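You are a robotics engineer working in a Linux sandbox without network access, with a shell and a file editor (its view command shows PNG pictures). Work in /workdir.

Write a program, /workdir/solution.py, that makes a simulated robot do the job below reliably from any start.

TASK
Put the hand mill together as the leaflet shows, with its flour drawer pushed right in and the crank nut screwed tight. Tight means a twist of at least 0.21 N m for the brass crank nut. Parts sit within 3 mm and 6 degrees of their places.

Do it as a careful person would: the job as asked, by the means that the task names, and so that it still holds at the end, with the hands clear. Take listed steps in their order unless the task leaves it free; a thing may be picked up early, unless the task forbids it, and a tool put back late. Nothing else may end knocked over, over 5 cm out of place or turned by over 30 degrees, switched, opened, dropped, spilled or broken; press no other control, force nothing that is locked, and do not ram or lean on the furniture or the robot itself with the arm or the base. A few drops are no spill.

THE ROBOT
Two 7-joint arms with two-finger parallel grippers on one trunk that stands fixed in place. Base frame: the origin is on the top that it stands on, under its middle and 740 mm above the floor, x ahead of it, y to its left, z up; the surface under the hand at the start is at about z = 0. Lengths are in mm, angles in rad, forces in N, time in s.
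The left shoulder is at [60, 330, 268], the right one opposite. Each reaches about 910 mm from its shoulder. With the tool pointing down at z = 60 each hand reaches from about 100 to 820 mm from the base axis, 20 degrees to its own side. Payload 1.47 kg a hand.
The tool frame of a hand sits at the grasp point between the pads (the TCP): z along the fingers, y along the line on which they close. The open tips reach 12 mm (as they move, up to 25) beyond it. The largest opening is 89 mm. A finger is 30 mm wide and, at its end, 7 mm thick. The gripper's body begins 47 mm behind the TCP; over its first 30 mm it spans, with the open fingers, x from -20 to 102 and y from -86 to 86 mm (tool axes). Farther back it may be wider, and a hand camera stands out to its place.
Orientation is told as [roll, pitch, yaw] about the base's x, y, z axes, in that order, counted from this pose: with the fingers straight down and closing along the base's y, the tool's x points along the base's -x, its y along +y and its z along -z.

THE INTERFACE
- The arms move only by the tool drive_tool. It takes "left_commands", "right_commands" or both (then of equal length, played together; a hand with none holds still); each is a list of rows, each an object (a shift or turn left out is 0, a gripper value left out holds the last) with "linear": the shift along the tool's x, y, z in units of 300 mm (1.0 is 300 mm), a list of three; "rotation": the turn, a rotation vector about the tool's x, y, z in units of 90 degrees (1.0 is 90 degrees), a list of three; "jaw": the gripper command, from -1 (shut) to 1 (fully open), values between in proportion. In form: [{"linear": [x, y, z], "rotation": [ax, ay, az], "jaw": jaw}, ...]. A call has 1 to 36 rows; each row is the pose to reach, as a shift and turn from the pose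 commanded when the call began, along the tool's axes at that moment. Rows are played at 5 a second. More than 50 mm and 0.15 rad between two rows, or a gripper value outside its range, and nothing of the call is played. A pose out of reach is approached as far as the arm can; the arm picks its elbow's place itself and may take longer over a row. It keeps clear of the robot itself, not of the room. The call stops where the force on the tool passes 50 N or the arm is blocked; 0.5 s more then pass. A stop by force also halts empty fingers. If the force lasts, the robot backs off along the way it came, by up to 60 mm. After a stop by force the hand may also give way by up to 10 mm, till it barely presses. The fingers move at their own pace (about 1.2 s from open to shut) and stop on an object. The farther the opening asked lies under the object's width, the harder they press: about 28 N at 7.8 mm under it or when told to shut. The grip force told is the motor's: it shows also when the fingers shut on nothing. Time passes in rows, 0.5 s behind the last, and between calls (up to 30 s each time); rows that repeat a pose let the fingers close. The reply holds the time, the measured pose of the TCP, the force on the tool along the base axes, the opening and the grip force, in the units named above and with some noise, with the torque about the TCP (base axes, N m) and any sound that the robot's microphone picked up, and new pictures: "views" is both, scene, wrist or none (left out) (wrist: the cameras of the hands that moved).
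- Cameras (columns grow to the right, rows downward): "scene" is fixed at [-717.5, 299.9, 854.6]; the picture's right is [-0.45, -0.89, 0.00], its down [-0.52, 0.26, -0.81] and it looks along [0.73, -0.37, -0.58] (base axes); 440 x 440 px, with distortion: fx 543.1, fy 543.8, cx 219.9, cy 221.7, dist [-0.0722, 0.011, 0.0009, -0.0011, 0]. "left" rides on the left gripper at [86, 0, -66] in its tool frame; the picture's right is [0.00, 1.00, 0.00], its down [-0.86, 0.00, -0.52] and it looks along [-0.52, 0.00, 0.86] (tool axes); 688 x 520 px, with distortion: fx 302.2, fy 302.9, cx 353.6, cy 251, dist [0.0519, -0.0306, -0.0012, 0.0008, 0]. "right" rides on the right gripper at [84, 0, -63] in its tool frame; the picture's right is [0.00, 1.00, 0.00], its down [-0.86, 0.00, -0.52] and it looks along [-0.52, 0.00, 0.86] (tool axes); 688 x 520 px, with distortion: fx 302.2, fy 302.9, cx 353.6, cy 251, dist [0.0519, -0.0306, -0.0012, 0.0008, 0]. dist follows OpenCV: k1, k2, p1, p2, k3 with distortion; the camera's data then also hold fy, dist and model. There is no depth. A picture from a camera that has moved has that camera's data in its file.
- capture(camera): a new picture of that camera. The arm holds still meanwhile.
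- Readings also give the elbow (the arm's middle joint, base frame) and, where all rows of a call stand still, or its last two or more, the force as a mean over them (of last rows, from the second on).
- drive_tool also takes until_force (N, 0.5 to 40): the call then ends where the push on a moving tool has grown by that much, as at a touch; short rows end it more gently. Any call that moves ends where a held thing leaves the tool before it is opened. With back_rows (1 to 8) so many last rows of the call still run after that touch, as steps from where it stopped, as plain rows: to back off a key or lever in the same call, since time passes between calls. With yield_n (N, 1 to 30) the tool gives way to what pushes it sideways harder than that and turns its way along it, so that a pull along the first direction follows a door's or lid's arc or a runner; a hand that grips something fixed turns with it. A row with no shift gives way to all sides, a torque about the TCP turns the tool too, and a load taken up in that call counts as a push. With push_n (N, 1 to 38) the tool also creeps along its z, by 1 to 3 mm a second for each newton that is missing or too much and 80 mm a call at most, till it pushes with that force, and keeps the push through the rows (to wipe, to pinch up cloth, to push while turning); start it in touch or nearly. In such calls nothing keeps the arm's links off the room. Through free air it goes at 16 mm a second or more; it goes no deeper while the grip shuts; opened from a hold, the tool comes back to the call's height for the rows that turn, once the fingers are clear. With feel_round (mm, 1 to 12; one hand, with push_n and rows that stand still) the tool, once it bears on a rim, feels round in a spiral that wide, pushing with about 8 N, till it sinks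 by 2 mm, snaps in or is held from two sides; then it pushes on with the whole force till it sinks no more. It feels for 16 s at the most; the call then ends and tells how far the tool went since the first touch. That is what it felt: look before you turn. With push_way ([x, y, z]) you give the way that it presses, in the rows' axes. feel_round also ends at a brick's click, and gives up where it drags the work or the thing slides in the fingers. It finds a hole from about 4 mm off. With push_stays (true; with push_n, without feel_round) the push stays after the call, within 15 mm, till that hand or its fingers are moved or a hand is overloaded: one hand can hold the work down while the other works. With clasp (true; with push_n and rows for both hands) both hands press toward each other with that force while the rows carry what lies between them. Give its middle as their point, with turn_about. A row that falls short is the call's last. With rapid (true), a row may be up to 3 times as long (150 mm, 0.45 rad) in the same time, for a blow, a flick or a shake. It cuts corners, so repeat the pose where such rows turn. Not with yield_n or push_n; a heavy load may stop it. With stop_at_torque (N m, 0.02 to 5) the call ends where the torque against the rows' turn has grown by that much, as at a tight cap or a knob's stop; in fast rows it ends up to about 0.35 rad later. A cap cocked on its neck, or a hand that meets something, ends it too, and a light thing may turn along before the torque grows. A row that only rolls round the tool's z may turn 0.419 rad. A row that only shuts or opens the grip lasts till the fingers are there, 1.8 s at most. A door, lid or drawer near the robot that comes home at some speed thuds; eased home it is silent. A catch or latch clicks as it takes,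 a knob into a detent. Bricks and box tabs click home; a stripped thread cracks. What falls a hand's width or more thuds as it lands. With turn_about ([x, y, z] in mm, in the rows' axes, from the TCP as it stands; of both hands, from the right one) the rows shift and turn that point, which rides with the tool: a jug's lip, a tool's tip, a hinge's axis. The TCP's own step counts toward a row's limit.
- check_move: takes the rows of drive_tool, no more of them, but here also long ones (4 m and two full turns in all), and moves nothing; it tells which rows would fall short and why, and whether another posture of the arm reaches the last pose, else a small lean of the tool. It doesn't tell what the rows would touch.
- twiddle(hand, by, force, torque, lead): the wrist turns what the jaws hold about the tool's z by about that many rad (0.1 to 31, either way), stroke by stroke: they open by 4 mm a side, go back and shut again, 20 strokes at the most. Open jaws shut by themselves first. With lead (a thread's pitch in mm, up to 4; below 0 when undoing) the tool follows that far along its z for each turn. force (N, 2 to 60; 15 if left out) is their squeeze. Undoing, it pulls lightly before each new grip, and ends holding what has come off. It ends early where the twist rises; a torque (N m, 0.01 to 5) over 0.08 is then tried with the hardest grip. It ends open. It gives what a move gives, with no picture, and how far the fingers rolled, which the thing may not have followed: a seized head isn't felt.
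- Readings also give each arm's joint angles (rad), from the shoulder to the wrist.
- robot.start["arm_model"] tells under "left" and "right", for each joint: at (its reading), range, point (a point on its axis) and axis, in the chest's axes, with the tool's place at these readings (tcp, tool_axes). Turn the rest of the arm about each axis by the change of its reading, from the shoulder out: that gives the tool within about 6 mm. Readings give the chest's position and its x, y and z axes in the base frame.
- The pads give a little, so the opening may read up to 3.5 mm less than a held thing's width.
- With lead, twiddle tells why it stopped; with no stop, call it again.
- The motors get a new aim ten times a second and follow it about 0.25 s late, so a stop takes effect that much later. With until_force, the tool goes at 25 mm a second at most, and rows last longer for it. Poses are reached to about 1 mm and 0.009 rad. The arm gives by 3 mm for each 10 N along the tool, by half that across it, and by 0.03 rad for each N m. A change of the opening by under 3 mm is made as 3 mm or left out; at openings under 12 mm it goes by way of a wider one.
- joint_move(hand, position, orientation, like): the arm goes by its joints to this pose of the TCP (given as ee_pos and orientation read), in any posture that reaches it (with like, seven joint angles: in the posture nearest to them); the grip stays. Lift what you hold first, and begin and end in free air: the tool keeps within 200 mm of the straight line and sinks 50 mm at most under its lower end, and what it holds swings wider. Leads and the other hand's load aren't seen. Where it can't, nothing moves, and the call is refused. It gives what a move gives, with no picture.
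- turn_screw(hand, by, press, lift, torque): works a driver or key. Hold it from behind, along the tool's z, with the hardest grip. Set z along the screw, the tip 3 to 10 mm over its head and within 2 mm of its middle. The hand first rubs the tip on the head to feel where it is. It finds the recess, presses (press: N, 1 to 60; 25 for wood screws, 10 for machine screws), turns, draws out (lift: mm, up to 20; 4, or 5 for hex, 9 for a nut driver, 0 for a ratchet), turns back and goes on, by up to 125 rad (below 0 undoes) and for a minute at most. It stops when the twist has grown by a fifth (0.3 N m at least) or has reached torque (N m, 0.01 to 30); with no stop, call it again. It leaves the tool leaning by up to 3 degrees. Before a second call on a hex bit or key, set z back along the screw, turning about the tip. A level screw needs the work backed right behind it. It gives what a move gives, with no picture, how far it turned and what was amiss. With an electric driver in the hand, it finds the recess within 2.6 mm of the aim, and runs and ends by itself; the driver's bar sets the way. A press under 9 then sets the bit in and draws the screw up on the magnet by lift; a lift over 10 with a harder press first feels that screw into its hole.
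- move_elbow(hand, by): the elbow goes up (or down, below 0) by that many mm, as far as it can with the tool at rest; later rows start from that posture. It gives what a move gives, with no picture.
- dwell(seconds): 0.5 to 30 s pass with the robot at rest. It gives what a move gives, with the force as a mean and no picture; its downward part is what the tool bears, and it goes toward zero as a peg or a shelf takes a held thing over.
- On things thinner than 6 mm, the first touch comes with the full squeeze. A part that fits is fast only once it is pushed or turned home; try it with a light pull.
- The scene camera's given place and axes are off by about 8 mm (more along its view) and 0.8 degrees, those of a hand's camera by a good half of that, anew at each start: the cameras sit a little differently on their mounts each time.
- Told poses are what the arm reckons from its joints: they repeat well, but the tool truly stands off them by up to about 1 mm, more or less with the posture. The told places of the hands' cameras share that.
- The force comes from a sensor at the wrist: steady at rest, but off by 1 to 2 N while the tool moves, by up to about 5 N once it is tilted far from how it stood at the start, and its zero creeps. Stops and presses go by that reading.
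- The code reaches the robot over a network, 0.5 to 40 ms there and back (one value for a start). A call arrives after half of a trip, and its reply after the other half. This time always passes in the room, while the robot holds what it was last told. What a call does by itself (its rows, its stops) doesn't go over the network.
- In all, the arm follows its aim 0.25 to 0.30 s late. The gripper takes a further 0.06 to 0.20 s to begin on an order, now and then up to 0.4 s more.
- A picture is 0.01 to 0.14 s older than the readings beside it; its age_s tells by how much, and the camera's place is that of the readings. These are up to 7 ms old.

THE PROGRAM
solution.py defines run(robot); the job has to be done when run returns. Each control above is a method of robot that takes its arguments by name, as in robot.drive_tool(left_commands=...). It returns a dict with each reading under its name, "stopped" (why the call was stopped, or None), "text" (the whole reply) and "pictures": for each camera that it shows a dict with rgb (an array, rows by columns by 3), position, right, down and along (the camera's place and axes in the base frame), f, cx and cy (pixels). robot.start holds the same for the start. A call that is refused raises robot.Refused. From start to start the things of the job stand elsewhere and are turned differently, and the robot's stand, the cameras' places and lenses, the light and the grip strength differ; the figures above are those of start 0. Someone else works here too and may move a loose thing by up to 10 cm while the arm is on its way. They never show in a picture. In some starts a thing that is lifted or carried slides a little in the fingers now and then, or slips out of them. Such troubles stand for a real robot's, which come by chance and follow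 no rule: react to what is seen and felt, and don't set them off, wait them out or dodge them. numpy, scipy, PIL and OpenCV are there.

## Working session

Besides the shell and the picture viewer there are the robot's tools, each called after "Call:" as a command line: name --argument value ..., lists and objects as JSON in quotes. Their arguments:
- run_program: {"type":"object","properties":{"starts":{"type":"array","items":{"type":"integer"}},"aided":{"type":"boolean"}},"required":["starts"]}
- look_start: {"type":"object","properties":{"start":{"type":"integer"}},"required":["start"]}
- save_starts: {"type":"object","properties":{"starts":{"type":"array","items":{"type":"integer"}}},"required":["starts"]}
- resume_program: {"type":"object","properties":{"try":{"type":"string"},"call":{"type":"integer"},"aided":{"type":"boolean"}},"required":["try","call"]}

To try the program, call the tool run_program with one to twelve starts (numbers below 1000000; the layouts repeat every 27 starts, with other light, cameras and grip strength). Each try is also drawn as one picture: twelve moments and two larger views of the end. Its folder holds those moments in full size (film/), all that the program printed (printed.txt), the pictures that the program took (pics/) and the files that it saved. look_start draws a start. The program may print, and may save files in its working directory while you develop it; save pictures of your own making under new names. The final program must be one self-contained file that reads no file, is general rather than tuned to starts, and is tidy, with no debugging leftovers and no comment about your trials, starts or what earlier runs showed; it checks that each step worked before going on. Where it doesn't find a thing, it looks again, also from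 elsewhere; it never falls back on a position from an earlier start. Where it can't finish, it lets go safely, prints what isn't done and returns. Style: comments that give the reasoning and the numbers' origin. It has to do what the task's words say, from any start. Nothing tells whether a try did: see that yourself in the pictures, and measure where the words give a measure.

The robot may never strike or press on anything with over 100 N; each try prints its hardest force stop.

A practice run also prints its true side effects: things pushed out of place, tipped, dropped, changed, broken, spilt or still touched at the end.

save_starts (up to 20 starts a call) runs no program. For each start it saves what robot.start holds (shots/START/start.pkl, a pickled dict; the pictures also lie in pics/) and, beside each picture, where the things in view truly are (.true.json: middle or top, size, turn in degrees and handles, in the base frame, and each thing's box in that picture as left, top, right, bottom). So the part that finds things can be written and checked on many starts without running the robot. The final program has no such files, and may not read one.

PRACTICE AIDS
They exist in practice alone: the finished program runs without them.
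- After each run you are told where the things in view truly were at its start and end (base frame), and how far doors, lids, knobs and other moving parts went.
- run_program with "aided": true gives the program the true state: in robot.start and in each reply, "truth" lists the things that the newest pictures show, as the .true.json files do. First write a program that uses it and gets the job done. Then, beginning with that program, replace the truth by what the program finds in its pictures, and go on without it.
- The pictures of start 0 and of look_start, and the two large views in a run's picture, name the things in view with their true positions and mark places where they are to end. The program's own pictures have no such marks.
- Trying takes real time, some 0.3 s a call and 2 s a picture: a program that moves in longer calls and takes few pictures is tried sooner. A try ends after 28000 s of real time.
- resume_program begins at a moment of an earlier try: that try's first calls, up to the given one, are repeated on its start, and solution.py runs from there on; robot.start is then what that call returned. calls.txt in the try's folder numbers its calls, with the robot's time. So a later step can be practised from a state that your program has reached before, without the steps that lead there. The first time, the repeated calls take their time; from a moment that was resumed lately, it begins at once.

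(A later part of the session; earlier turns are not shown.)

```bash
cd /workdir/dev; cat src/55_plan.py; sed -n 1,300p src/60_job.py
```

```text
# ---------------------------------------------------------------------------------------------
# Choosing the hand and the grasp
# ---------------------------------------------------------------------------------------------
TURNS = 16  # how many ways round a round part the hand may take it
EASY = 3.5  # a plan that costs less keeps both postures well off the joints' ends
FINGER_HALF_WIDTH = 15.0
SIDES, ENDS = (4, 12), (0, 8)  # turns that close the fingers along a part's x, and along its y


class Grip:
    """A way to hold a part."""

    def __init__(self, width, opening, tips, lean, at=(0, 0), turns=range(TURNS)):
        """width: what the fingers close on; opening: theirs as they come; tips: their height over
        the part's foot; lean: the most that the hand may lean; turns: in 16ths of a circle."""
        self.width, self.opening, self.tips = width, opening, tips
        self.lean, self.at, self.turns = lean, at, turns
        self.release = min(opening, width + 9)
        self.level = np.eye(4)  # the frame in which all this counts, in the part's axes

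    def tool(self, turn, lean):
        """The tool's pose in the part's axes. Leaning keeps the tips' lower corner at its height."""
        tips = upright(*self.at, self.tips + FINGER_HALF_WIDTH * abs(np.sin(lean)), 2 * np.pi * turn / TURNS)
        return self.level @ tips @ DOWN @ pose_of(turn=rot_y(lean)) @ upright(z=-finger_reach(self.width))

    def leaves_clear(self, thing, lean, turn):
        """Whether the hand keeps off all of the part but what the fingers are meant to hold."""
        spheres, solids = hand_spheres(self.width), Solids(thing.solids)
        straight, leaning = (solids.distance(carried(self.tool(turn, each), spheres[:, :3])) - spheres[:, 3:]
                             for each in (0, lean))
        finger = spheres[:, 3] < 15
        beside = straight[finger].min(0) > 2.5
        return leaning[~finger].min() > 4 and leaning[finger][:, beside].min(initial=9) > 2.5


Plan = namedtuple("Plan", "cost arm grip grasp posture")


def equal_turns(count, level=np.eye(4)):
    return [level @ upright(yaw=2 * np.pi * k / count) @ inverse(level) for k in range(count)]


def way_down(spot):
    return [raised(spot, 45), spot]


def pick_way(thing, grasp):
    """The tool's poses from where it looks at a part down to where it holds it."""
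    tool = thing.pose @ grasp
    return [raised(tool, max(110 - tool[2, 3], 60)), tool]


def joint_distance(a, b):
    return np.linalg.norm((a - b) * SWEEP) / 600


class Planner:
    def __init__(self, room):
        self.room = room
        self.failed = []  # tool poses of grasps that came to nothing

    def clearance(self, arm, opening, **options):
        """For an arm that works while the other one waits."""
        return Clearance(arm, opening, other_q=self.room.other(arm).home, **options)

    def to_place(self, arm, thing, grip, grasp, way):
        """(cost, posture) for taking a held part along a way, or None."""
        clearance = self.clearance(arm, grip.release, load=placed(inverse(grasp), thing.solids),
                                   skip=[thing.name], load_skip=["base", "crank", "holder"][:2 + (thing.name == "shaft")])
        return clearance.best_posture([pose @ grasp for pose in way])

    def carry(self, thing, grips, way, turns, suits=None):
        """The arm and grasp that suit both a part's place and the way it is to go, or None.

        turns: those of the part that are equally good there. suits: a further test of the arm and
        its posture there. The hand leans only as far as it has to.
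        """
        best = None
        for lean in np.arange(0, 1.1, 0.2):
            for arm, grip, signed in product(self.room.arms, grips, {lean, -lean}):
                if lean < grip.lean + 0.01:
                    plans = self.with_grip(arm, thing, grip, signed, way, turns, suits)
                    best = min(plans + [best] * bool(best), default=None, key=first)
            if best and best.cost < EASY:
                break
        return best

    def with_grip(self, arm, thing, grip, lean, way, turns, suits):
        clearance = self.clearance(arm, grip.opening, skip=[thing.name])
        plans, places = [], {}
        for turn in grip.turns:
            grasp = grip.tool(turn, lean)
            pick = grip.leaves_clear(thing, lean, turn) and clearance.best_posture(pick_way(thing, grasp))
            failures = sum(is_near(thing.pose @ grasp, tool, 15, 0.5) for tool in self.failed)
            for k, turned in enumerate(turns if pick else []):
                # With an upright round part, only the hand's own turn matters.
                key = (turn, k) if thing.symmetry == 1 else (turn + k * TURNS // len(turns)) % TURNS
                if key not in places:
                    place = self.to_place(arm, thing, grip, grasp, [pose @ turned for pose in way])
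                    places[key] = place if place and (not suits or suits(arm, place[1])) else None
                if places[key]:
                    cost = pick[0] + places[key][0] + 0.5 * joint_distance(pick[1], places[key][1])
                    plans.append(Plan(cost + 1.5 * abs(lean) + 2 * failures, arm, grip, grasp, pick[1]))
        return plans

    def free_spots(self, thing, keep_off=()):
        """Poses at which a part could stand, with room for the fingers round it: first those that
        are near it and lie well for both arms. keep_off: points to stay 170 mm away from."""
        places = grid_points(np.arange(140, 660, 30.0), np.arange(-560, 561, 30.0), 0).reshape(-1, 3)
        radius = np.linalg.norm(outline_points(thing.solids)[:, :2], axis=1).max()
        gap = Solids(MAST + self.room.standing_solids([thing])).distance(places + [0, 0, 8]).min(1) - radius
        edges = self.room.table_edges
        free = (gap > 22) & ((places[:, :2] @ edges[:, :2].T + edges[:, 2]).max(1) < -radius - 30)
        for point in keep_off:
            free &= np.linalg.norm(places[:, :2] - point[:2], axis=1) > 170
        reach = np.array([np.linalg.norm(places[:, :2] - arm.shoulder[:2], axis=1) for arm in self.room.arms])
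        free &= reach.min(0) > 200
        cost = (np.maximum(np.abs(reach - 420) - 130, 0).sum(0) + 2 * np.maximum(50 - gap, 0)
                + 0.3 * np.linalg.norm(places - self.room.place_of(thing), axis=1))
        spots = []
        for place in places[free][np.argsort(cost[free])]:
            if all(np.linalg.norm(place - spot) > 70 for spot in spots):
                spots.append(place)
        yaws = np.arange(4) * np.pi / 2 + 0.4 if thing.symmetry == 1 else [0.0]
        return [upright(*spot, yaw) for spot in spots[:8] for yaw in yaws]

    def crank_stop(self, helper, axis, other_q):
        """(cost, posture, way, bearing) for a hand to lay its shut fingers into the path of the crank's
        knob, or None. It comes from the side, under the other hand, which turns above the nut."""
        clearance = Clearance(helper, 0, skip=["crank", "nut"], other_q=other_q)
        x, y = helper.shoulder[:2] - axis[:2, 3]
        best = None
        for bearing in np.arctan2(y, x) + np.radians([0, 30, -30, 60, -60, 90, -90]):
            for dip in (0.0, 0.3):
                for roll in (np.pi, np.pi / 2, -np.pi / 2, 0):
                    # The knob passes from 59 to 81 mm out and up to 46 mm over the crank's foot,
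                    # the counterweight up to 13 mm.
                    tips = axis @ upright(yaw=bearing) @ pose_of((56, 0, 33), rot_y(-np.pi / 2 - dip) @ rot_z(roll))
                    way = [tips @ upright(z=-finger_reach(0) - back) for back in (60, 0)]
                    plan = clearance.best_posture(way)
                    if plan and (best is None or plan[0] < best[0]):
                        best = (*plan, way, bearing)
            if best and best[0] < EASY / 2:
                break
        return best


# ---------------------------------------------------------------------------------------------
# The job
# ---------------------------------------------------------------------------------------------
TOUCH = 5.0  # N: well over the sensor's error in motion, well under the 14 N at which parts slide
CREEP = 1.2  # mm a row; a stop then comes 1.5 mm late, which is 5 N more
SEATED = 3.0  # a part that catches on a rim stays 7 mm high at least
PITCH = 1.25  # of the nut's thread
NUT_DOWN = 239.5  # the height of its foot on the crank's hub
# Between the pads a part may slide and nod, but hardly move across them or turn otherwise.
IN_FINGERS = [2.5, 0.3, 5.0, 0.004, 0.06, 0.015]
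PERCHED = [3, 3, 3, 0.05, 0.05, 0.05]  # for a part that rests on the mill, but is not home


class Step:
    """A part that is lowered onto the mill's axis."""

    def __init__(self, name, grips, host, seat, entry, seats=TURNS, square=-np.inf):
        """host: the part that centres it. seat: its foot's height when home; entry: the height at
        which it may first touch. seats: how many turns of it fit. square: how deep a square goes
        into its socket."""
        self.name, self.grips, self.host = name, grips, host
        self.seat, self.entry, self.turns, self.square = seat, entry, equal_turns(seats), square

    def way(self, host):
        """The part's poses in the base's axes, from where it hovers to where it is let go."""
        return [host @ upright(z=z) for z in (max(self.entry + 18, self.seat + 45), self.seat)]

    def is_on(self, pose):
        """Whether the part, at this pose in the base's axes, is on its seat. The crank rocks on its
        square by 5 degrees till the nut is down; the nut is on anywhere along its thread."""
        low = NUT_DOWN if self.name == "nut" else self.seat
        return (np.hypot(*pose[:2, 3]) < 6 and low - 4.5 < pose[2, 3] < self.seat + 4.5
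                and pose[2, 2] > np.cos(0.15))


class DrawerStep(Step):
    HOME = upright(0, -70.2, 15)

    def way(self, host):
        """It is set on the apron, 3 mm short of the slot, and taken in as far as the fingers allow."""
        return [upright(0, -143, 65), upright(0, -143, self.seat), upright(0, -120, self.seat)]

    def is_on(self, pose):
        return is_near(pose, upright(0, np.clip(pose[1, 3], -134, -70), self.seat), 4.5, 0.1)


STEPS = [
    DrawerStep("drawer", [Grip(56, 70, 8, 0.4, (0, y), SIDES) for y in (19, 29)], "base", 15, 15, 1),
    Step("bed stone", [Grip(58, 74, 10, 0.4)], "base", 62, 98, 4, 22),
    Step("runner stone", [Grip(58, 74, 3, 0.6)], "base", 86, 98),
    Step("casing", [Grip(84, OPEN, 32, 0.4)], "base", 62, 126),
    Step("cover", [Grip(54, 70, 16, 0.2)], "casing", 121, 128),
    Step("hopper", [Grip(22.4, 32, 38, 0.4)], "cover", 134, 148),
    Step("shaft", [Grip(14.2, 34, 100, 0.6)], "runner stone", 110, 194, 4, 16),
    Step("crank", [Grip(25, 40, 1.5, 0.2, turns=ENDS)], "shaft", 228, 254, 4, 11),
    Step("nut", [Grip(29.5, 44, 3, 0.0)], "shaft", 247, 254)]
ON_NUT = STEPS[-1].grips[0]

# Further grips, good enough for moving a part on the table.
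SPARE_GRIPS = {
    "drawer": [Grip(4, 26, 10, 0.4, (x, 36), SIDES) for x in (26, -26)] + [Grip(4, 26, 10, 0.4, (0, 68), ENDS)],
    "cover": [Grip(84, OPEN, 2, 0.6)],
    "crank": [Grip(22, 40, 16, 0.6, (70, 0)), Grip(35, 50, 1.5, 0.6, (-55, 0), ENDS)],
    "nut": [Grip(29.5, 44, 2, 0.6)]}


def turning(posture):
    """The postures of an arm whose hand turns all round."""
    postures = np.tile(posture, (13, 1))
    postures[:, 6] = np.linspace(-3, 3, 13)
    return postures


def turns_on_table(thing):
    return equal_turns(1 if thing.symmetry == 1 else TURNS)


class Job:
    def __init__(self, robot):
        self.room = Room(robot)
        self.planner = Planner(self.room)
        self.things = self.room.things
        self.mill = self.things["base"]  # it takes in each part that is home
        self.shaft = self.things["shaft"]
        self.fitted = {"base": np.eye(4)}  # the poses of those parts' tops, in the base's axes
        self.over_nut = None  # the posture from which the nut is worked

    # --- Planning ----------------------------------------------------------------------------

    def way_in(self, step):
        """The host tells where the mill's axis lies for a part, and how its square is turned."""
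        top = self.fitted[step.host]
        return [self.mill.pose @ pose for pose in step.way(upright(*top[:2, 3], 0, yaw_of(top)))]

    def plan(self, step):
        thing = self.things[step.name]
        suits = self.can_screw if step.name == "nut" else None
        return self.planner.carry(thing, step.grips, self.way_in(step), step.turns, suits)

    def plan_move(self, step, spot):
        thing = self.things[step.name]
        grips = step.grips + SPARE_GRIPS.get(step.name, [])
        return self.planner.carry(thing, grips, way_down(spot), turns_on_table(thing))

    def plan_if(self, step, poses):
        """The plan there would be if things stood at these poses, or (None) nowhere."""
        before = {thing: thing.pose for thing in poses}
        for thing, pose in poses.items():
            thing.pose = pose
        plan = self.plan(step)
        for thing, pose in before.items():
            thing.pose = pose
        return plan

    def prepare(self, step, now):
        """Where the step has no easy plan now: (part, plan, spot) for moving one part on the table
        so that it gets one, or None. That part is a neighbour in the way, or the step's own."""
        thing = self.things[step.name]
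        limit = now.cost - 1.5 if now else np.inf
        ends = [thing.pose[:3, 3], self.way_in(step)[1][:3, 3]]
        near = [each for each in STEPS[STEPS.index(step) + 1:] if each.name != "shaft"
                and cdist([self.things[each.name].pose[:3, 3]], ends).min() < 170]
        gone = {self.things[each.name]: None for each in near}

        def helps(poses):
            plan = self.plan_if(step, poses)
            return plan and plan.cost < limit

        if near and helps(gone):
            # Those that may stay are put back one by one; one of the rest is moved.
            for each in near:
                other = self.things[each.name]
                if helps({key: None for key in gone if key is not other}):
                    del gone[other]
                    continue
                for spot in self.planner.free_spots(other, ends):
                    plan = self.plan_move(each, spot)
                    if plan:
                        return other, plan, spot
        for spot in self.planner.free_spots(thing, ends[1:] * (step.name == "drawer")) * (step.name != "shaft"):
            plan = helps({thing: spot}) and self.plan_move(step, spot)
            if plan:
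                return thing, plan, spot
        return None

    def can_screw(self, arm, posture):
        options = arm.postures(raised(arm.tool_at(posture), -50))
        clearance = self.planner.clearance(arm, 40, skip=["nut", "crank"])
        return len(options) and clearance.of_postures(turning(options[cdist([posture], options).argmin()])).min() > 0

    # --- Taking and putting down -------------------------------------------------------------

    def measure_held(self, arm, view):
        """Parts slide in the fingers, so the pose in the hand is measured before it matters."""
        thing = arm.load
        pads = inverse(thing.in_hand) @ upright(z=finger_reach(arm.hold.width) - 6)
        slides = np.array([pose_of(-slide * thing.in_hand[:3, 2] * [1, 0, 1]) for slide in np.arange(-5, 20, 0.5)])
        if thing is self.shaft:
            # It shows only its top, which tells nothing about a nod.
            self.room.measure([view], thing, [slides], [0.5, 0.3, 5, 0.003, 0.003, 0.003], pads)
        elif not self.room.measure([view], thing, [slides], IN_FINGERS, pads):
            shifts = product(range(-12, 13, 2), range(-6, 21, 2), np.arange(-0.4, 0.41, 0.08))
            wide = np.array([pose_of((x, 0, z), rot_y(nod)) for x, z, nod in shifts])
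            self.room.measure([view], thing, [wide], IN_FINGERS, pads, SURE)

    def measure_standing(self, views, thing):
        """Measures a thing where it is taken to be, or tells that it is not there."""
        searches = searches_for(thing, 8)
        if not self.room.measure(views, thing, searches, STANDING if thing.on_table else PERCHED):
            raise Trouble(f"the {thing.name} is not where it was", thing)

    def is_in_holder(self, thing):
        return thing is self.shaft and is_near(thing.pose, self.things["holder"].pose @ IN_HOLDER, 5, np.inf)

    def measure_loose(self, view, thing):
        if self.is_in_holder(thing):
            # The shaft is a poor mark for the camera, but its holder is a good one.
            holder = self.things["holder"]
            own = inverse(holder.pose) @ thing.pose
            self.measure_standing([view], holder)
            holder.settle()
            thing.pose = holder.pose @ own
        else:
            self.measure_standing([view], thing)
            if thing.on_table:
                thing.settle()

    def pick(self, thing, plan):
        """Tells whether the part was taken; it is left if it stands otherwise than was planned for."""
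        arm, grip, planned = plan.arm, plan.grip, thing.pose
        arm.hold = grip
        self.planner.failed.append(planned @ plan.grasp)
        self.room.make_way_for(arm)
        arm.grip(grip.opening)
        arm.travel(plan.posture)
        self.measure_loose(arm.look(), thing)
        if not is_near(thing.pose, planned, 8, 0.15):
            self.planner.failed.pop()
            return False
        above, tool = pick_way(thing, plan.grasp)
        arm.go(above)
        if not arm.straight(tool, 4, until_force=TOUCH):
            raise Trouble(f"the fingers met something on their way down to the {thing.name}", thing)
        arm.grip(0)
        if abs(arm.opening - grip.width) > 3.5:
            arm.grip(grip.opening)
            raise Trouble(f"the fingers did not close on the {thing.name}", thing)
        # Closing centres the part between the pads.
        off = (inverse(arm.tool) @ tool)[:3, 3] * [1, 0, 1]
        thing.in_hand, arm.load = pose_of(off) @ inverse(plan.grasp), thing
        arm.go(above, 8)
        self.measure_held(arm, arm.look())
        return True

    def bring(self, arm, way, turns):
        """Takes the held part to the beginning of a way; tells how it is turned for that."""
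        thing, options = arm.load, []
        for turned in turns:
            plan = self.planner.to_place(arm, thing, arm.hold, inverse(thing.in_hand), [pose @ turned for pose in way])
            if plan:
                options.append((plan[0] + 0.5 * joint_distance(arm.q, plan[1]), plan[1], turned))
        for _, posture, turned in sorted(options, key=first):
            if (thing.name != "nut" or way[0][2, 3] < 100 or self.can_screw(arm, posture)) and arm.try_travel(posture):
                return turned
        return None

    def let_go(self, arm, rise):
        arm.unload()
        arm.grip(arm.hold.release)
        arm.go(raised(arm.aim, rise), 12)

    def put_down(self, arm, spots):
        """Stands the held part on the first of the spots that it can be brought to."""
        thing = arm.load
        for spot in spots:
            turned = self.bring(arm, way_down(spot), turns_on_table(thing))
            if turned is None:
                continue
            self.measure_held(arm, arm.look())
            tool = spot @ turned @ inverse(thing.in_hand)
            arm.go(raised(tool, 45))
            if arm.straight(raised(tool, 10), 4, until_force=TOUCH):
                arm.straight(raised(tool, -6), CREEP, until_force=TOUCH)
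                self.let_go(arm, 45)
                thing.settle()
                return
            arm.go(raised(tool, 45), 8)
        raise Trouble(f"there is no place to put the {thing.name} down")

    # --- Fitting -----------------------------------------------------------------------------

    def take_in(self, thing):
        self.fitted[thing.name] = inverse(self.mill.pose) @ thing.pose @ upright(z=thing.height)
        self.mill.take_in(self.things.pop(thing.name))

    def measure_mill(self, view):
        self.measure_standing([view], self.mill)

    def measure_stud(self, view):
        """The shaft stands loose in its bush, so its threaded top is measured for itself."""
        shaft = self.shaft
        shaft.pose = self.mill.pose @ self.fitted["shaft"] @ upright(z=-shaft.height)
        if not self.room.measure([view], shaft, [moves(4, 4, step=1)], [3, 3, 0.3, 1e-4, 1e-4, 1e-4]):
            return False
        self.fitted["shaft"] = inverse(self.mill.pose) @ shaft.pose @ upright(z=shaft.height)
        return True

    def bring_to_mill(self, arm, step):
        turned = self.bring(arm, self.way_in(step), step.turns)
        if turned is None:
            raise Trouble(f"there is no free way for the {step.name}")
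        return turned

    def take_aim(self, arm, step, turned):
        """Measures the part and its place in one picture; gives the tool's way from there."""
        above = arm.aim
        for aside in (25, -25, 35) if step.name == "crank" else (0, 20, -20):
            # The crank's own bar hides the shaft from a camera straight over it.
            if aside:
                arm.go(above @ upright(y=aside))
            view = arm.look()
            self.measure_held(arm, view)
            self.measure_mill(view)
            if step.host != "shaft" or self.measure_stud(view):
                break
        return [pose @ turned @ inverse(arm.load.in_hand) for pose in self.way_in(step)]

    def lower(self, arm, step):
        """Lowers the part till it touches; tells by how much it then stays over its seat."""
        def short():
            return (arm.tool @ arm.load.in_hand)[2, 3] - self.mill.pose[2, 3] - step.seat

        arm.straight(raised(arm.aim, -short() - 4), CREEP, until_force=TOUCH)
        self.measure_held(arm, arm.look())
        print(step.name, "short", round(short(), 1), arm.force)
        return short()

    def coax(self, arm, step, short):
```

```bash
cd /workdir/dev; sed -n 300,670p src/60_job.py
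```

```text
    def coax(self, arm, step, short):
        """Helps on a part that has stopped short of its seat."""
        push = {"push_way": (arm.aim[:3, :3].T @ [0, 0, -1]).tolist()}
        if short > step.entry - step.seat - 2:
            # It stands on the rim.
            arm.play([arm.aim] * 4, push_n=9, feel_round=4, **push)
        elif abs(short - step.square) < 3:
            # Its square is turned off the socket.
            axis = upright(*(arm.aim @ arm.load.in_hand)[:3, 3])
            angles = 0.12 * np.sin(np.linspace(0, 2 * np.pi, 17)[1:])
            arm.play([axis @ upright(yaw=angle) @ inverse(axis) @ arm.aim for angle in angles], push_n=5, **push)
        else:
            # It rubs on one side of a close fit.
            arm.play([arm.aim] * 10, push_n=8, yield_n=2, **push)

    def lower_home(self, arm, step):
        """Brings the held part to its seat; where it catches, lifts it and takes aim anew."""
        turned = self.bring_to_mill(arm, step)
        for attempt in range(4):
            above, home = self.take_aim(arm, step, turned)
            arm.go(raised(home, step.entry - step.seat + 4), 8)
            # On the rim, a second look comes before feeling round.
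            last, short = np.inf if attempt else step.entry - step.seat, self.lower(arm, step)
            while SEATED < short < last - 2:
                self.coax(arm, step, short)
                last, short = short, self.lower(arm, step)
            if short <= SEATED:
                return
            arm.go(raised(arm.aim, above[2, 3] - arm.aim[2, 3]), 6)
        raise Trouble(f"the {step.name} does not go in")

    def fit_part(self, arm, step):
        thing = arm.load
        self.lower_home(arm, step)
        if step.name == "nut":
            arm.unload()
            self.spin_nut(arm, step.seat - NUT_DOWN)
            return
        self.let_go(arm, step.way(np.eye(4))[0][2, 3] - step.seat)
        view = arm.look()
        self.measure_mill(view)
        thing.pose = upright(*thing.pose[:2, 3], self.mill.pose[2, 3] + step.seat, yaw_of(thing.pose))
        rocks = 0.06 if step.name == "crank" else 1e-3
        deviations = [2, 2, 0.3 if thing is self.shaft else 3, rocks, rocks, 0.1]
        if not self.room.measure([view], thing, [moves(3, 3, step=1)], deviations):
            raise Trouble(f"the {step.name} is not seen on its seat", thing)
        print(step.name, "sits", six_of(inverse(self.mill.pose) @ thing.pose))

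    def fit_drawer(self, arm, step):
        above, on_apron, inside = self.take_aim(arm, step, self.bring_to_mill(arm, step))
        arm.go(above)
        arm.go(raised(on_apron, 6), 8)
        arm.straight(raised(on_apron, -3), 0.8, until_force=3)
        height = arm.tool[2, 3] + 0.7 - on_apron[2, 3]
        print("apron", height)
        arm.go(raised(on_apron, height))
        if not arm.straight(raised(inside, height), CREEP, until_force=TOUCH):
            arm.go(raised(on_apron, height), 4)
            raise Trouble("the drawer caught on its slot")
        self.let_go(arm, 60)

    def go_to_push(self, drawer):
        """Tells the arm and its way: the fingers' edges push on the drawer's front, beside its knob."""
        start = (inverse(self.mill.pose) @ drawer.pose)[1, 3]
        options = []
        for arm, lean, turn in product(self.room.arms, (0, 0.2, -0.2, 0.4, -0.4), SIDES):
            tool = Grip(36, 36, 16, lean).tool(turn, lean)
            # The front is 8 mm thick and 39 mm high.
            edges = carried(tool, grid_points(np.array([-1, 1]) * FINGER_HALF_WIDTH, np.zeros(1), 0).reshape(-1, 3))
            edges = edges + (finger_reach(36) - np.arange(40))[:, None, None] * tool[:3, 2]
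            ahead = edges[edges[..., 2] < 38, 1].max() + 8
            way = [self.mill.pose @ upright(0, y - ahead, z) @ tool
                   for y, z in ((start - 6, 70), (start - 6, 15), (DrawerStep.HOME[1, 3] - 3, 15))]
            plan = self.planner.clearance(arm, 36, skip=["drawer"]).best_posture(way)
            if plan:
                options.append((plan[0] + 3 * abs(lean) + 0.5 * joint_distance(arm.q, plan[1]), arm, plan[1], way))
        for _, arm, posture, way in sorted(options, key=first):
            self.room.make_way_for(arm)
            arm.grip(36)
            if arm.try_travel(posture):
                return arm, way
        raise Trouble("no hand can push the drawer")

    def push_drawer(self, drawer):
        arm, way = self.go_to_push(drawer)
        before = self.mill.pose
        self.measure_mill(arm.look())
        way = [self.mill.pose @ inverse(before) @ pose for pose in way]
        arm.go(way[0])
        if not arm.straight(way[1], 4, until_force=TOUCH):
            raise Trouble("the fingers met something in front of the drawer", drawer)
        inward = self.mill.pose[:3, 1]
        arm.straight(pose_of(10 * inward) @ way[2], CREEP, until_force=TOUCH)
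        beyond = (arm.tool - way[2])[:3, 3] @ inward - 3
        print("pushed", beyond)
        arm.go(pose_of(-6 * inward) @ arm.aim)
        arm.go(raised(arm.aim, 55))
        view = arm.look()
        self.measure_mill(view)
        home = self.mill.pose @ DrawerStep.HOME
        drawer.pose = home @ upright(y=min(beyond, 0))
        seen = self.room.measure([view], drawer, deviations=[1, 3, 1, 0.005, 0.005, 0.01])
        print("drawer sits", six_of(inverse(self.mill.pose) @ drawer.pose))
        if not (-2 < beyond < 4 or (seen and apart(drawer.pose, home) < 1.5)):
            raise Trouble("the drawer is not right in", None if seen else drawer)
        drawer.pose = home

    # --- The nut -----------------------------------------------------------------------------

    def look_at_nut(self, arm, wrist):
        """Measures nut and crank from above, with the last joint at this angle. Tells how far
        the nut stands over its seat."""
        nut, crank = self.things["nut"], self.things["crank"]
        for other_angle in (0, 1.5, -1.5):
            arm.travel(np.r_[self.over_nut[:6], np.clip(wrist + other_angle, -2.9, 2.9)])
            view = arm.look()
            self.measure_mill(view)
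            # The crank may have turned along to anywhere, so it hides nothing as yet.
            crank.pose, yaw = None, yaw_of(crank.pose)
            found = self.room.measure([view], nut, [moves(z=9, step=0.5)], [3, 3, 3, 0.01, 0.01, 1e-3])
            crank.pose = upright(*nut.pose[:2, 3], self.mill.pose[2, 3] + 228, yaw)
            if found and self.find_crank_turn(view):
                if other_angle:
                    arm.travel(np.r_[self.over_nut[:6], wrist])
                return nut.pose[2, 3] - self.mill.pose[2, 3] - NUT_DOWN
        raise Trouble("the nut and the crank cannot be made out", nut)

    def find_crank_turn(self, view):
        crank = self.things["crank"]
        before, options = crank.pose, []
        for turned in equal_turns(12):
            crank.pose = before @ turned
            sighting, poses = self.room.sighting(view, crank), crank.pose @ moves(yaw=0.27, turn=0.0175)
            if len(sighting.edges):
                options += zip(sighting.strength(poses) / len(sighting.edges) ** 0.5, poses)
        crank.pose = max(options, key=first, default=(0, before))[1]
        return self.room.measure([view], crank, deviations=[1, 1, 1, 0.04, 0.04, 0.1])

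    def on_nut(self, arm):
        """Lowers the open fingers round the nut."""
        x, y, z = self.things["nut"].pose[:3, 3]
        tool = upright(x, y, z, yaw_of(arm.aim @ DOWN)) @ ON_NUT.tool(0, 0)
        arm.go(raised(tool, 22), 10)
        if not arm.straight(tool, 3, until_force=TOUCH):
            raise Trouble("the fingers met something beside the nut")

    def off_nut(self, arm):
        arm.grip(ON_NUT.opening)
        arm.go(raised(arm.aim, 45), 12)

    def spin_nut(self, arm, to_go):
        """Once the nut is down, it only takes the crank round with it, which does no harm."""
        angle = 2 * np.pi * (to_go / PITCH + 0.7)
        for _ in range(4):
            reply = arm.call("twiddle", arm.aim, hand=arm.name, by=min(angle, 31), torque=0.15, lead=PITCH)
            arm.aim = arm.tool
            angle -= reply["fingers rolled"]
            if reply["stopped"] or angle < 1:
                break
        self.things["nut"].pose = upright(*arm.tool[:2, 3], self.mill.pose[2, 3] + NUT_DOWN)
        self.off_nut(arm)

    def turn_nut(self, arm, by, per_row, torque):
        """One clockwise stroke; tells whether the twist rose to the torque."""
        self.on_nut(arm)
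        arm.grip(0)
        if abs(arm.opening - ON_NUT.width) > 3.5:
            raise Trouble("the fingers did not close on the nut")
        angles = np.linspace(0, by, int(by / per_row) + 2)[1:]
        reply = arm.play([arm.aim @ upright(yaw=angle) for angle in angles], stop_at_torque=torque)
        self.off_nut(arm)
        return "torque" in (reply["stopped"] or "")

    def run_nut_down(self, arm):
        for _ in range(4):
            to_go = self.look_at_nut(arm, 0)
            print("to go", to_go)
            if to_go < 1.5:
                return
            self.on_nut(arm)
            self.spin_nut(arm, to_go)
        raise Trouble("the nut does not run down its thread")

    def turn_crank_to(self, arm, yaw, within):
        """By the nut, and clockwise only, which cannot loosen it."""
        for _ in range(6):
            by = (yaw_of(self.things["crank"].pose) - yaw + within) % (2 * np.pi) - within
            print("crank to turn", by)
            if by < within:
                return
            by = min(by - 0.01, 3.3)
            self.look_at_nut(arm, -by / 2)
            self.turn_nut(arm, by, 0.12, 0.2)
            self.look_at_nut(arm, by / 2)
        raise Trouble("the crank does not turn")

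    def tighten(self, arm, stop):
        """Crank, shaft and runner turn at 0.07 N m, so the other hand has to stop the crank."""
        helper = self.room.other(arm)
        _, posture, way, bearing = stop
        self.turn_crank_to(arm, bearing + 0.75, 0.2)
        helper.grip(0)
        helper.travel(posture)
        try:
            helper.go(way[1], 8)
            for torque in (0.3, 0.3, 0.3, 0.24, 0.24):
                # The stop pushes the crank sideways; the pads take that best when they face that way.
                facing = arm.q[6] + yaw_of(arm.tool @ DOWN) - bearing - 0.4
                self.look_at_nut(arm, wrap(facing + 0.5, np.pi) - 0.5)
                if self.turn_nut(arm, 1.2, 0.035, torque):
                    return
            raise Trouble("the nut is down, but could not be tightened")
        finally:
            helper.go(way[0], 12)
            helper.travel(helper.home)
            self.room.last_arm = arm

    def plan_screwing(self):
        """(arm, its posture over the nut, the other hand's plan for stopping the crank)"""
        axis, options = upright(*self.things["crank"].pose[:3, 3]), []
        for arm in self.room.arms:
            x, y, _ = axis[:3, 3] - arm.shoulder
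            tool = axis @ upright(z=57, yaw=np.arctan2(y, x) + np.pi) @ ON_NUT.tool(0, 0)
            postures = arm.postures(tool)
            cost = arm.strain(postures) + [0.5 * joint_distance(np.r_[arm.q[:6], q[6]], q) for q in postures]
            for k in np.argsort(cost)[:60:4]:
                stop = self.can_screw(arm, postures[k]) and self.planner.crank_stop(self.room.other(arm), axis, turning(postures[k]))
                if stop:
                    options.append((cost[k] + stop[0], arm, postures[k], stop))
                    break
        if not options:
            raise Trouble("the hands cannot both get at the crank")
        return min(options, key=first)[1:]

    def finish_nut(self):
        arm, self.over_nut, stop = self.plan_screwing()
        self.room.make_way_for(arm)
        arm.hold = ON_NUT
        arm.grip(ON_NUT.opening)
        self.run_nut_down(arm)
        self.tighten(arm, stop)
        self.look_at_nut(arm, arm.q[6])
        self.turn_crank_to(arm, yaw_of(self.mill.pose), 0.05)

    # --- When things go wrong ----------------------------------------------------------------

    def find_perched(self, thing, step, views):
        """Looks for a part over its seat, and straight under where it was last known to be."""
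        last, options = thing.pose, [(0, None)]
        perches = [last] + [self.way_in(step)[-1]] * (thing.name == step.name)
        perches += [self.things["holder"].pose @ IN_HOLDER] * (thing is self.shaft)
        for perch in perches:
            for z in np.arange(perch[2, 3] - 10 if perch is last else perch[2, 3], max(last[2, 3], perch[2, 3]) + 10, 10):
                thing.pose = upright(*perch[:2, 3], z, yaw_of(last))
                searches = [moves(4, 4, 6, step=2)] + [moves(yaw=0.8)] * bool(thing.symmetry)
                share = z > 5 and self.room.measure(views, thing, searches, PERCHED, least=0.6)
                options.append((share, thing.pose))
        share, pose = max(options, key=first)
        thing.pose = pose if share else last
        return share and not thing.on_table

    def recover(self, step, trouble):
        """Backs off, and finds out anew where everything near the hand is."""
        room, arm, lost = self.room, self.room.last_arm, trouble.lost
        if not arm.load and arm.hold:
            arm.grip(max(arm.opening, arm.hold.release))
        arm.rise(150)
        views = room.look_round(arm)
        near = [lost.pose[:2, 3]] if lost else []
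        # What rests on the mill or in the holder goes where that goes.
        riders = [thing for thing in room.standing() if not thing.on_table]
        hosts = [self.things["holder"] if self.is_in_holder(thing) else self.mill for thing in riders]
        places = [inverse(host.pose) @ thing.pose for thing, host in zip(riders, hosts)]
        missing = [thing for thing in room.standing(riders)
                   if thing is lost or (apart(thing.pose, arm.tool) < 400 and room.sightings(views, thing)
                                        and not room.measure(views, thing, searches_for(thing, 8)))]
        if lost in riders and not self.find_perched(lost, step, views):
            missing.append(lost)
        room.find(missing, views, near)
        for thing, host, place in zip(riders, hosts, places):
            if thing is not lost:
                thing.pose = host.pose @ place
        if arm.load and lost is not self.mill and arm.load is not self.shaft:
            # Another grasp may do better.
            self.put_down(arm, self.planner.free_spots(arm.load))

    def give_up(self, left, trouble):
        print(f"Not done: {', '.join(step.name for step in left)} ({trouble}).")
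        for arm in self.room.arms:
            try:
                if arm.load:
                    spots = self.planner.free_spots(arm.load)
                    self.put_down(arm, [self.things["holder"].pose @ IN_HOLDER] if arm.load is self.shaft else spots)
                arm.rise(150)
            except Trouble as further:
                print(f"Also, {further}.")

    # --- The whole ---------------------------------------------------------------------------

    def fetch(self, step):
        """Gets the step's part into a hand, or does something else that is needed for that."""
        thing = self.things[step.name]
        for arm in self.room.arms:
            if arm.load:
                self.put_down(arm, self.planner.free_spots(arm.load))
        plan = self.plan(step)
        move = (not plan or plan.cost > 2 * EASY) and self.prepare(step, plan)
        print("plan", step.name, plan and (round(plan.cost, 1), plan.arm.name, round(tilt_of(plan.grasp), 2), plan.posture), move and move[0].name)
        if move:
            moved, plan, spot = move
            if self.pick(moved, plan):
                self.put_down(plan.arm, [spot] + self.planner.free_spots(moved))
        elif plan:
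            self.pick(thing, plan)
        else:
            raise Trouble(f"no hand can get at the {step.name}")

    def advance(self, step):
        """Does what comes next for a step; tells whether the step is then done."""
        thing = self.things[step.name]
        if thing.held:
            (self.fit_drawer if step.name == "drawer" else self.fit_part)(self.room.holder_of(thing), step)
        elif not step.is_on(inverse(self.mill.pose) @ thing.pose):
            self.fetch(step)
        else:
            if step.name == "drawer":
                self.push_drawer(thing)
            elif step.name == "nut":
                self.finish_nut()
            if step.name not in ("crank", "nut"):
                self.take_in(thing)
            return True
        return False

    def persist(self, step):
        """A step takes three rounds if all goes well."""
        troubles = []
        self.planner.failed.clear()
        for _ in range(30):
            try:
                if self.advance(step):
                    return
            except Trouble as trouble:
                print("TROUBLE", step.name, trouble)
                troubles.append(str(trouble))
                if troubles.count(str(trouble)) > 4:
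                    raise
                self.recover(step, trouble)
        raise Trouble(f"there was no getting on with the {step.name}")

    def run(self):
        left = list(STEPS)
        try:
            self.room.survey()
            while left:
                self.persist(left[0])
                left.pop(0)
        except Trouble as trouble:
            self.give_up(left, trouble)
        for arm in self.room.arms:
            arm.try_travel(arm.home)


def run(robot):
    Job(robot).run()
```

```bash
cd /workdir/dev; cat t_meet.py | head -70; echo ------; cat hook_meet.py | head -60; echo ------; cat hook_drop.py; echo ------; cat hook_log.py
```

```text
import sim; from sim import *
job,rb,TP=setup(int(sys.argv[1])); job.room.survey(); room=job.room; A,B=room.arms
for a in room.arms: a.travel(a.home)
rng=np.random.default_rng(0)
for name,g,h in [('opposite',pose_of((0,0,-25)),pose_of((0,0,25))@DOWN@upright(yaw=np.pi/2)),('square',pose_of((0,0,0),rot_y(np.pi/2))@upright(z=-25),pose_of((0,0,50))@DOWN@upright(yaw=np.pi/2))]:
    t=time.time(); opts=[]; n=0
    for R in Rotation.random(3000,random_state=1).as_matrix():
        pose=pose_of(rng.uniform([200,-200,150],[520,200,480]),R)
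        tools=[pose@g,pose@h]
        if max(x[2,2] for x in tools)>0.4 or tools[0][1,2]<tools[1][1,2]: continue
        n+=1; c=0
        for a,x in zip((A,B),tools):
            c+=a.strain(a.postures(x@upright(z=-30))).min(initial=99)
            if c>8: break
        if c<8: opts.append((c,pose))
    print(name,n,len(opts),time.time()-t)
    cl=[job.planner.clearance(a,44) for a in (A,B)]
    for c,pose in sorted(opts,key=first)[:12]:
        pl=[k.best_posture([pose@x,pose@x@upright(z=-70)]) for k,x in zip(cl,(g,h))]
        print(round(c,1),pose[:3,3].round(),(pose@g)[:3,2],(pose@h)[:3,2],[p and round(p[0],1) for p in pl])
    print(time.time()-t)
------


def run(robot):
    job = Job(robot); room = job.room; room.survey(); [a.travel(a.home) for a in room.arms]
    A, B = room.arms; rng = np.random.default_rng(0)
    for k, (g, wA, h, wB) in enumerate([(np.eye(4), 17, DOWN @ upright(yaw=np.pi / 2), 44), (np.eye(4), 17, DOWN, 44), (pose_of((0, 0, -20), rot_y(np.pi / 2)) @ upright(z=10), 17, DOWN @ upright(yaw=np.pi / 2), 40)]):
        g = g @ upright(z=-finger_reach(wA)); h = h @ upright(z=-finger_reach(wB))
        A.grip(wA); B.grip(wB); opts = []
        for R in Rotation.random(1500, random_state=1).as_matrix():
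            pose = pose_of(rng.uniform([250, -150, 300], [520, 150, 450]), R); tools = [pose @ g, pose @ h]
            if max(x[2, 2] for x in tools) > 0.4 or tools[0][1, 2] < tools[1][1, 2]: continue
            opts.append((sum(a.strain(a.postures(x)).min(initial=99) for a, x in zip((A, B), tools)), pose))
        B.travel(B.home)
        for c, pose in sorted(opts, key=first):
            pa = job.planner.clearance(A, 44).best_posture([pose @ g]); pb = job.planner.clearance(B, 44).best_posture([pose @ h @ upright(z=-70), pose @ h])
            if pa and pb and Clearance(B, wB, other_q=pa[1]).of_postures(pb[1][None])[0] > 5: break
        A.travel(pa[1]); B.travel(pb[1]); tB = A.tool @ inverse(g) @ h
        r = B.play(between(B.aim, tB @ upright(z=4), 3, 0.1), until_force=4)
        print(k, (inverse(tB) @ B.tool)[:3, 3].round(1), [v for kk, v in r.items() if "out of reach" in kk], r["stopped"])
        B.look()
        B.straight(tB @ upright(z=-70))
------

PRESENT = True
def _present(job, arm):
    room = job.room; other = room.other(arm); th = arm.load; sgn = -arm.mirror
    mid = np.array([0, 0, th.height / 2])
    for x, z, yaw in product((380, 300, 450), (400, 450), (0, 0.4, -0.4)):
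        # the holder points across to the other arm, camera up
        d = np.array([np.sin(yaw), -sgn * np.cos(yaw), 0.0]) * 1
        d[1] = -np.sign(arm.shoulder[1]) * abs(d[1])
        R = np.array([[0, 0, 1.0], np.cross(d, [0, 0, 1.0]), d]).T
        P = np.array([x, 0, z]); tool = pose_of(P - R @ carried(th.in_hand, mid), R)
        plan = arm.clearance().best_posture([tool])
        if plan and arm.try_travel(plan[1]): break
    else:
        print("TROUBLE", "no presentation"); return
    job.measure_held(arm, arm.look())
    side = np.cross(d, [0, 0, 1.0]); side *= np.sign(side[0])
    for u in (d + [0, 0, 0.25], d + [0, 0, 1.0], d - 0.9 * side + [0, 0, 0.3], 0.3 * d - 0.5 * side + [0, 0, 1.0]):
        u = u / np.linalg.norm(u); best = None
        for roll in np.arange(8) * np.pi / 4:
            a = np.cross(u, [1, 0.1, 0]); a /= np.linalg.norm(a)
            cam = pose_of(P + u * (190 + th.height / 2), np.array([a, np.cross(-u, a), -u]).T @ rot_z(roll))
            plan = other.clearance().best_posture([cam @ inverse(other.camera)])
            if plan:
                c = plan[0] + 0.5 * joint_distance(other.q, plan[1])
                if not best or c < best[0]: best = (c, plan[1])
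        if best and other.try_travel(best[1]):
            other.look(); LOG[-1]["where"] = "present"; LOG[-1]["shown"] = (th.name, arm.tool @ th.in_hand)
    other.travel(other.home)

def run(robot):
    rb = _Robot(robot); job = Job(rb); room = job.room
    rng = np.random.default_rng(int(abs(robot.start["left_ee_pos"][0] * 1000 + robot.start["pictures"]["left"]["rgb"].sum())))
    try:
        room.survey()
        for k in rng.permutation(9):
            step = STEPS[k]; th = job.things[step.name]
            try:
                way = [job.mill.pose @ p for p in step.way(np.eye(4))]
                for _ in range(3):
                    plan = job.planner.carry(th, step.grips, [raised(th.pose, 100)], step.turns)
                    if not plan or job.pick(th, plan): break
                if not th.held: print("TROUBLE", "skip", th.name); continue
                arm = plan.arm
                mid = np.array([0, 0, th.height / 2]); cl = arm.clearance(); here = room.place_of(th)
                for _ in range(400):
                    P = np.r_[here[:2] + rng.normal(0, 90, 2), rng.uniform(70, 160)]
                    if not 200 < P[0] < 560 or abs(P[1]) > 400: continue
                    R = rot_z(rng.uniform(0, 7)) @ rot_y(rng.uniform(1.0, 2.0)) @ rot_z(rng.uniform(0, 7)) @ DOWN[:3, :3]
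                    p = cl.best_posture([pose_of(P - R @ carried(th.in_hand, mid), R)])
                    if p and p[0] < 3 and arm.try_travel(p[1]): break
                at = room.place_of(th); arm.unload(); arm.grip(OPEN); arm.straight(arm.aim @ upright(z=-60)); rb.dwell(seconds=3)
                TRUTH.pop([n for n, v in TRUE_NAMES.items() if v[0] == th.name][0], None)
                th.pose = None; arm.rise(200); room.go_to_lookout(arm, at[:2]); n0 = len(LOG); room.look_round(arm)
                t = [t for n, t in TRUTH.items() if TRUE_NAMES.get(n, ("",))[0] == th.name]
                for e in LOG[n0:]: e["dropped"] = th.name
                if t:
                    room.unknown = room.unknown + [drum(max(t[0]["size"]) / 2, 0, t[0]["foot_top_z"][1], *t[0]["centre"][:2])]
                    n0 = len(LOG); room.go_to_lookout(arm, t[0]["centre"][:2], t[0]["centre"][2] + 140); room.look_round(arm)
                    for e in LOG[n0:]: e["close"] = th.name
                    t = [t for n, t in TRUTH.items() if TRUE_NAMES.get(n, ("",))[0] == th.name]
                print("TROUBLE", th.name, "from", at.round(), "->", t and (t[0]["centre"], t[0]["tilt"], t[0]["foot_top_z"]))
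            except Trouble as e:
                print("TROUBLE", step.name, e)
                a = room.last_arm
                if a.load: a.unload()
                a.grip(OPEN); a.rise(200)
    except Exception:
        _tb.print_exc(file=TRACE); _print(_tb.format_exc().splitlines()[-1])
    finally:
        _pickle.dump(LOG, open("log.pkl", "wb"))
------


# ======================= dev hooks (not in the final program) =======================
import pickle as _pickle, sys as _sys, time as _time, traceback as _tb
np.set_printoptions(suppress=True, precision=2, linewidth=160)
LOG = []
TRUTH = {}
class _Robot:
    def __init__(self, robot):
        self._r = robot; self.start = robot.start; self.Refused = robot.Refused; self.n = 0; self.pics = 0
        self._note(robot.start)
    def _note(self, reply):
        for t in reply.get("truth") or []: TRUTH[t["name"]] = t
    def __getattr__(self, name):
        def f(**k):
            self.n += 1
            try:
                r = getattr(self._r, name)(**k)
            except self.Refused as e:
                print(f"  [{self.n}] {name} REFUSED {e}"); raise
            self._note(r)
            self.last = r
            return r
        return f
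TRACE = open("trace.txt", "w")
_call = Arm.call
def _call2(self, control, aim, **k):
    try:
        return _call(self, control, aim, **k)
    finally:
        r = self.robot.last
        opts = {a: b for a, b in k.items() if not a.endswith("commands") and a not in ("hand", "position", "orientation", "like")}
        rows = k.get(self.name + "_commands", [])
        off = six_of(inverse(aim) @ self.tool)
        known = ("text", "truth", "pictures", "arm_model", "t", "stopped")
        extra = {a: b for a, b in r.items() if not a.startswith(("left_", "right_", "chest", "stopped ", "left joints", "right joints")) and a not in known}
        stop = (r.get("stopped") or "").replace("the force on the tool changed by as much as was asked; the commanded pose now lies on the row's line, as far along as the tool got", "touch")
        fr = _sys._getframe(1); chain = []
        while fr and len(chain) < 4 and fr.f_code.co_name != "run":
            chain.append(fr.f_code.co_name); fr = fr.f_back
        print(self.robot.n, f"t={r.get('t')}", self.name[0], "<".join(chain), len(rows), opts or "", "aim", aim[:3, 3].round(1), "off", off[:3].round(1), (off[3:] * 1000).round(), "F", self.force, "M", self.moment, "w", self.opening, stop, extra or "", file=TRACE, flush=True)
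        if "push_n" in k or control == "twiddle": print("   TEXT", " | ".join(l for l in r["text"].splitlines() if not l.startswith(("left_", "right_", "chest", "truth")))[:900], file=TRACE, flush=True)
Arm.call = _call2
_print = print
def print(*a, **k):
    if "file" in k or not QUIET or a[0] in ("cpu", "TROUBLE") or str(a[0]).startswith(("Not done", "Also")): _print(*a, **k)
    if "file" not in k: _print("#", *a, file=TRACE, flush=True)
QUIET = True
_look = Arm.look
def _look2(self):
    r = self.robot.capture(camera=self.name); pic = r["pictures"][self.name]
    self.robot.pics += 1
    fr = _sys._getframe(1)
    LOG.append(dict(call=self.robot.n, arm=self.name, where=fr.f_code.co_name, line=fr.f_lineno, pic={k: v for k, v in pic.items() if k != "rgb"}, png=cv2.imencode(".png", np.asarray(pic["rgb"], np.uint8))[1] if SAVE_PICS else None,
                    truth=r.get("truth"), all_truth=dict(TRUTH), q={a.name: a.q for a in self.room.arms}, opening={a.name: a.opening for a in self.room.arms}, tool=self.tool, camera=self.camera,
                    mount=self.mount.copy(), poses={n: t.pose for n, t in self.room.things.items()}, load=self.load and (self.load.name, self.load.in_hand)))
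    return self.view_of(pic)
Arm.look = _look2
SAVE_PICS = False
_measure = Room.measure
def _measure2(self, views, thing, *a, **k):
    before = thing.pose, thing.in_hand
    share = _measure(self, views, thing, *a, **k)
    who = _sys._getframe(1).f_code.co_name
    if who not in ("locate", "find_perched"):
        d = six_of(thing.in_hand @ inverse(before[1]) if thing.held else inverse(before[0]) @ thing.pose)
        print("  m", who, thing.name, round(float(share), 2), d[:3].round(1), d[3:].round(2))
    return share
Room.measure = _measure2
def _truth_err(thing):
    t = [t for t in TRUTH.values() if TRUE_NAMES.get(t["name"], ("",))[0] == thing.name]
    if not t or thing.pose is None: return None
    c = carried(thing.pose, -np.array(TRUE_NAMES[t[0]["name"]][1], float))
    return (c - t[0]["centre"]).round(1), "tilt", round(np.degrees(np.arccos(np.clip(thing.pose[2, 2], -1, 1)))), t[0]["tilt"]
_find = Room.find
def _find2(self, things, *a, **k):
    try: return _find(self, things, *a, **k)
    finally:
        for th in things: print("  found", th.name, None if th.pose is None else th.pose[:3, 3].round(), _truth_err(th))
Room.find = _find2
_recover = Job.recover
def _recover2(self, step, trouble):
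    try: return _recover(self, step, trouble)
    finally:
        if trouble.lost: print("TROUBLE", "-> ", trouble.lost.name, None if trouble.lost.pose is None else trouble.lost.pose[:3, 3].round(), "err", _truth_err(trouble.lost), "call", self.room.robot.n)
Job.recover = _recover2
TRUE_NAMES={'hand mill base':('base',(0,20,-49)),'flour drawer':('drawer',(0,-20,-20)),'grey bed stone':('bed stone',(0,0,-12)),'beige runner stone':('runner stone',(0,0,-20)),
 'stone casing':('casing',(0,0,-33)),'mill cover':('cover',(0,0,-13.5)),'blue hopper':('hopper',(0,0,-30)),'drive shaft':('shaft',(0,0,-72)),'mill crank':('crank',(-4.5,0,-23)),
 'brass crank nut':('nut',(0,0,-8.5)),'mill leaflet':('leaflet',(0,0,-132.5)),'shaft holder':('holder',(0,0,-20))}
def true_poses(truth):
    out={}
    for t in truth:
        if t['name'] in TRUE_NAMES:
            n,o=TRUE_NAMES[t['name']]
            p=upright(*t['centre'],np.radians(t['yaw']))@upright(*o)
            if abs(p[2,3])<1.1: p[2,3]=0
            out[n]=p
    return out
_run = run
def run(robot):
    t = _time.process_time()
    rb = _Robot(robot)
    try:
        _run(rb)
    except Exception:
        _tb.print_exc(file=TRACE); _print(_tb.format_exc().splitlines()[-1])
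    finally:
        _pickle.dump(LOG, open("log.pkl", "wb"))
        print("cpu", round(_time.process_time() - t), "calls", rb.n, "pics", rb.pics, "MB", __import__("resource").getrusage(0).ru_maxrss // 1000)
```

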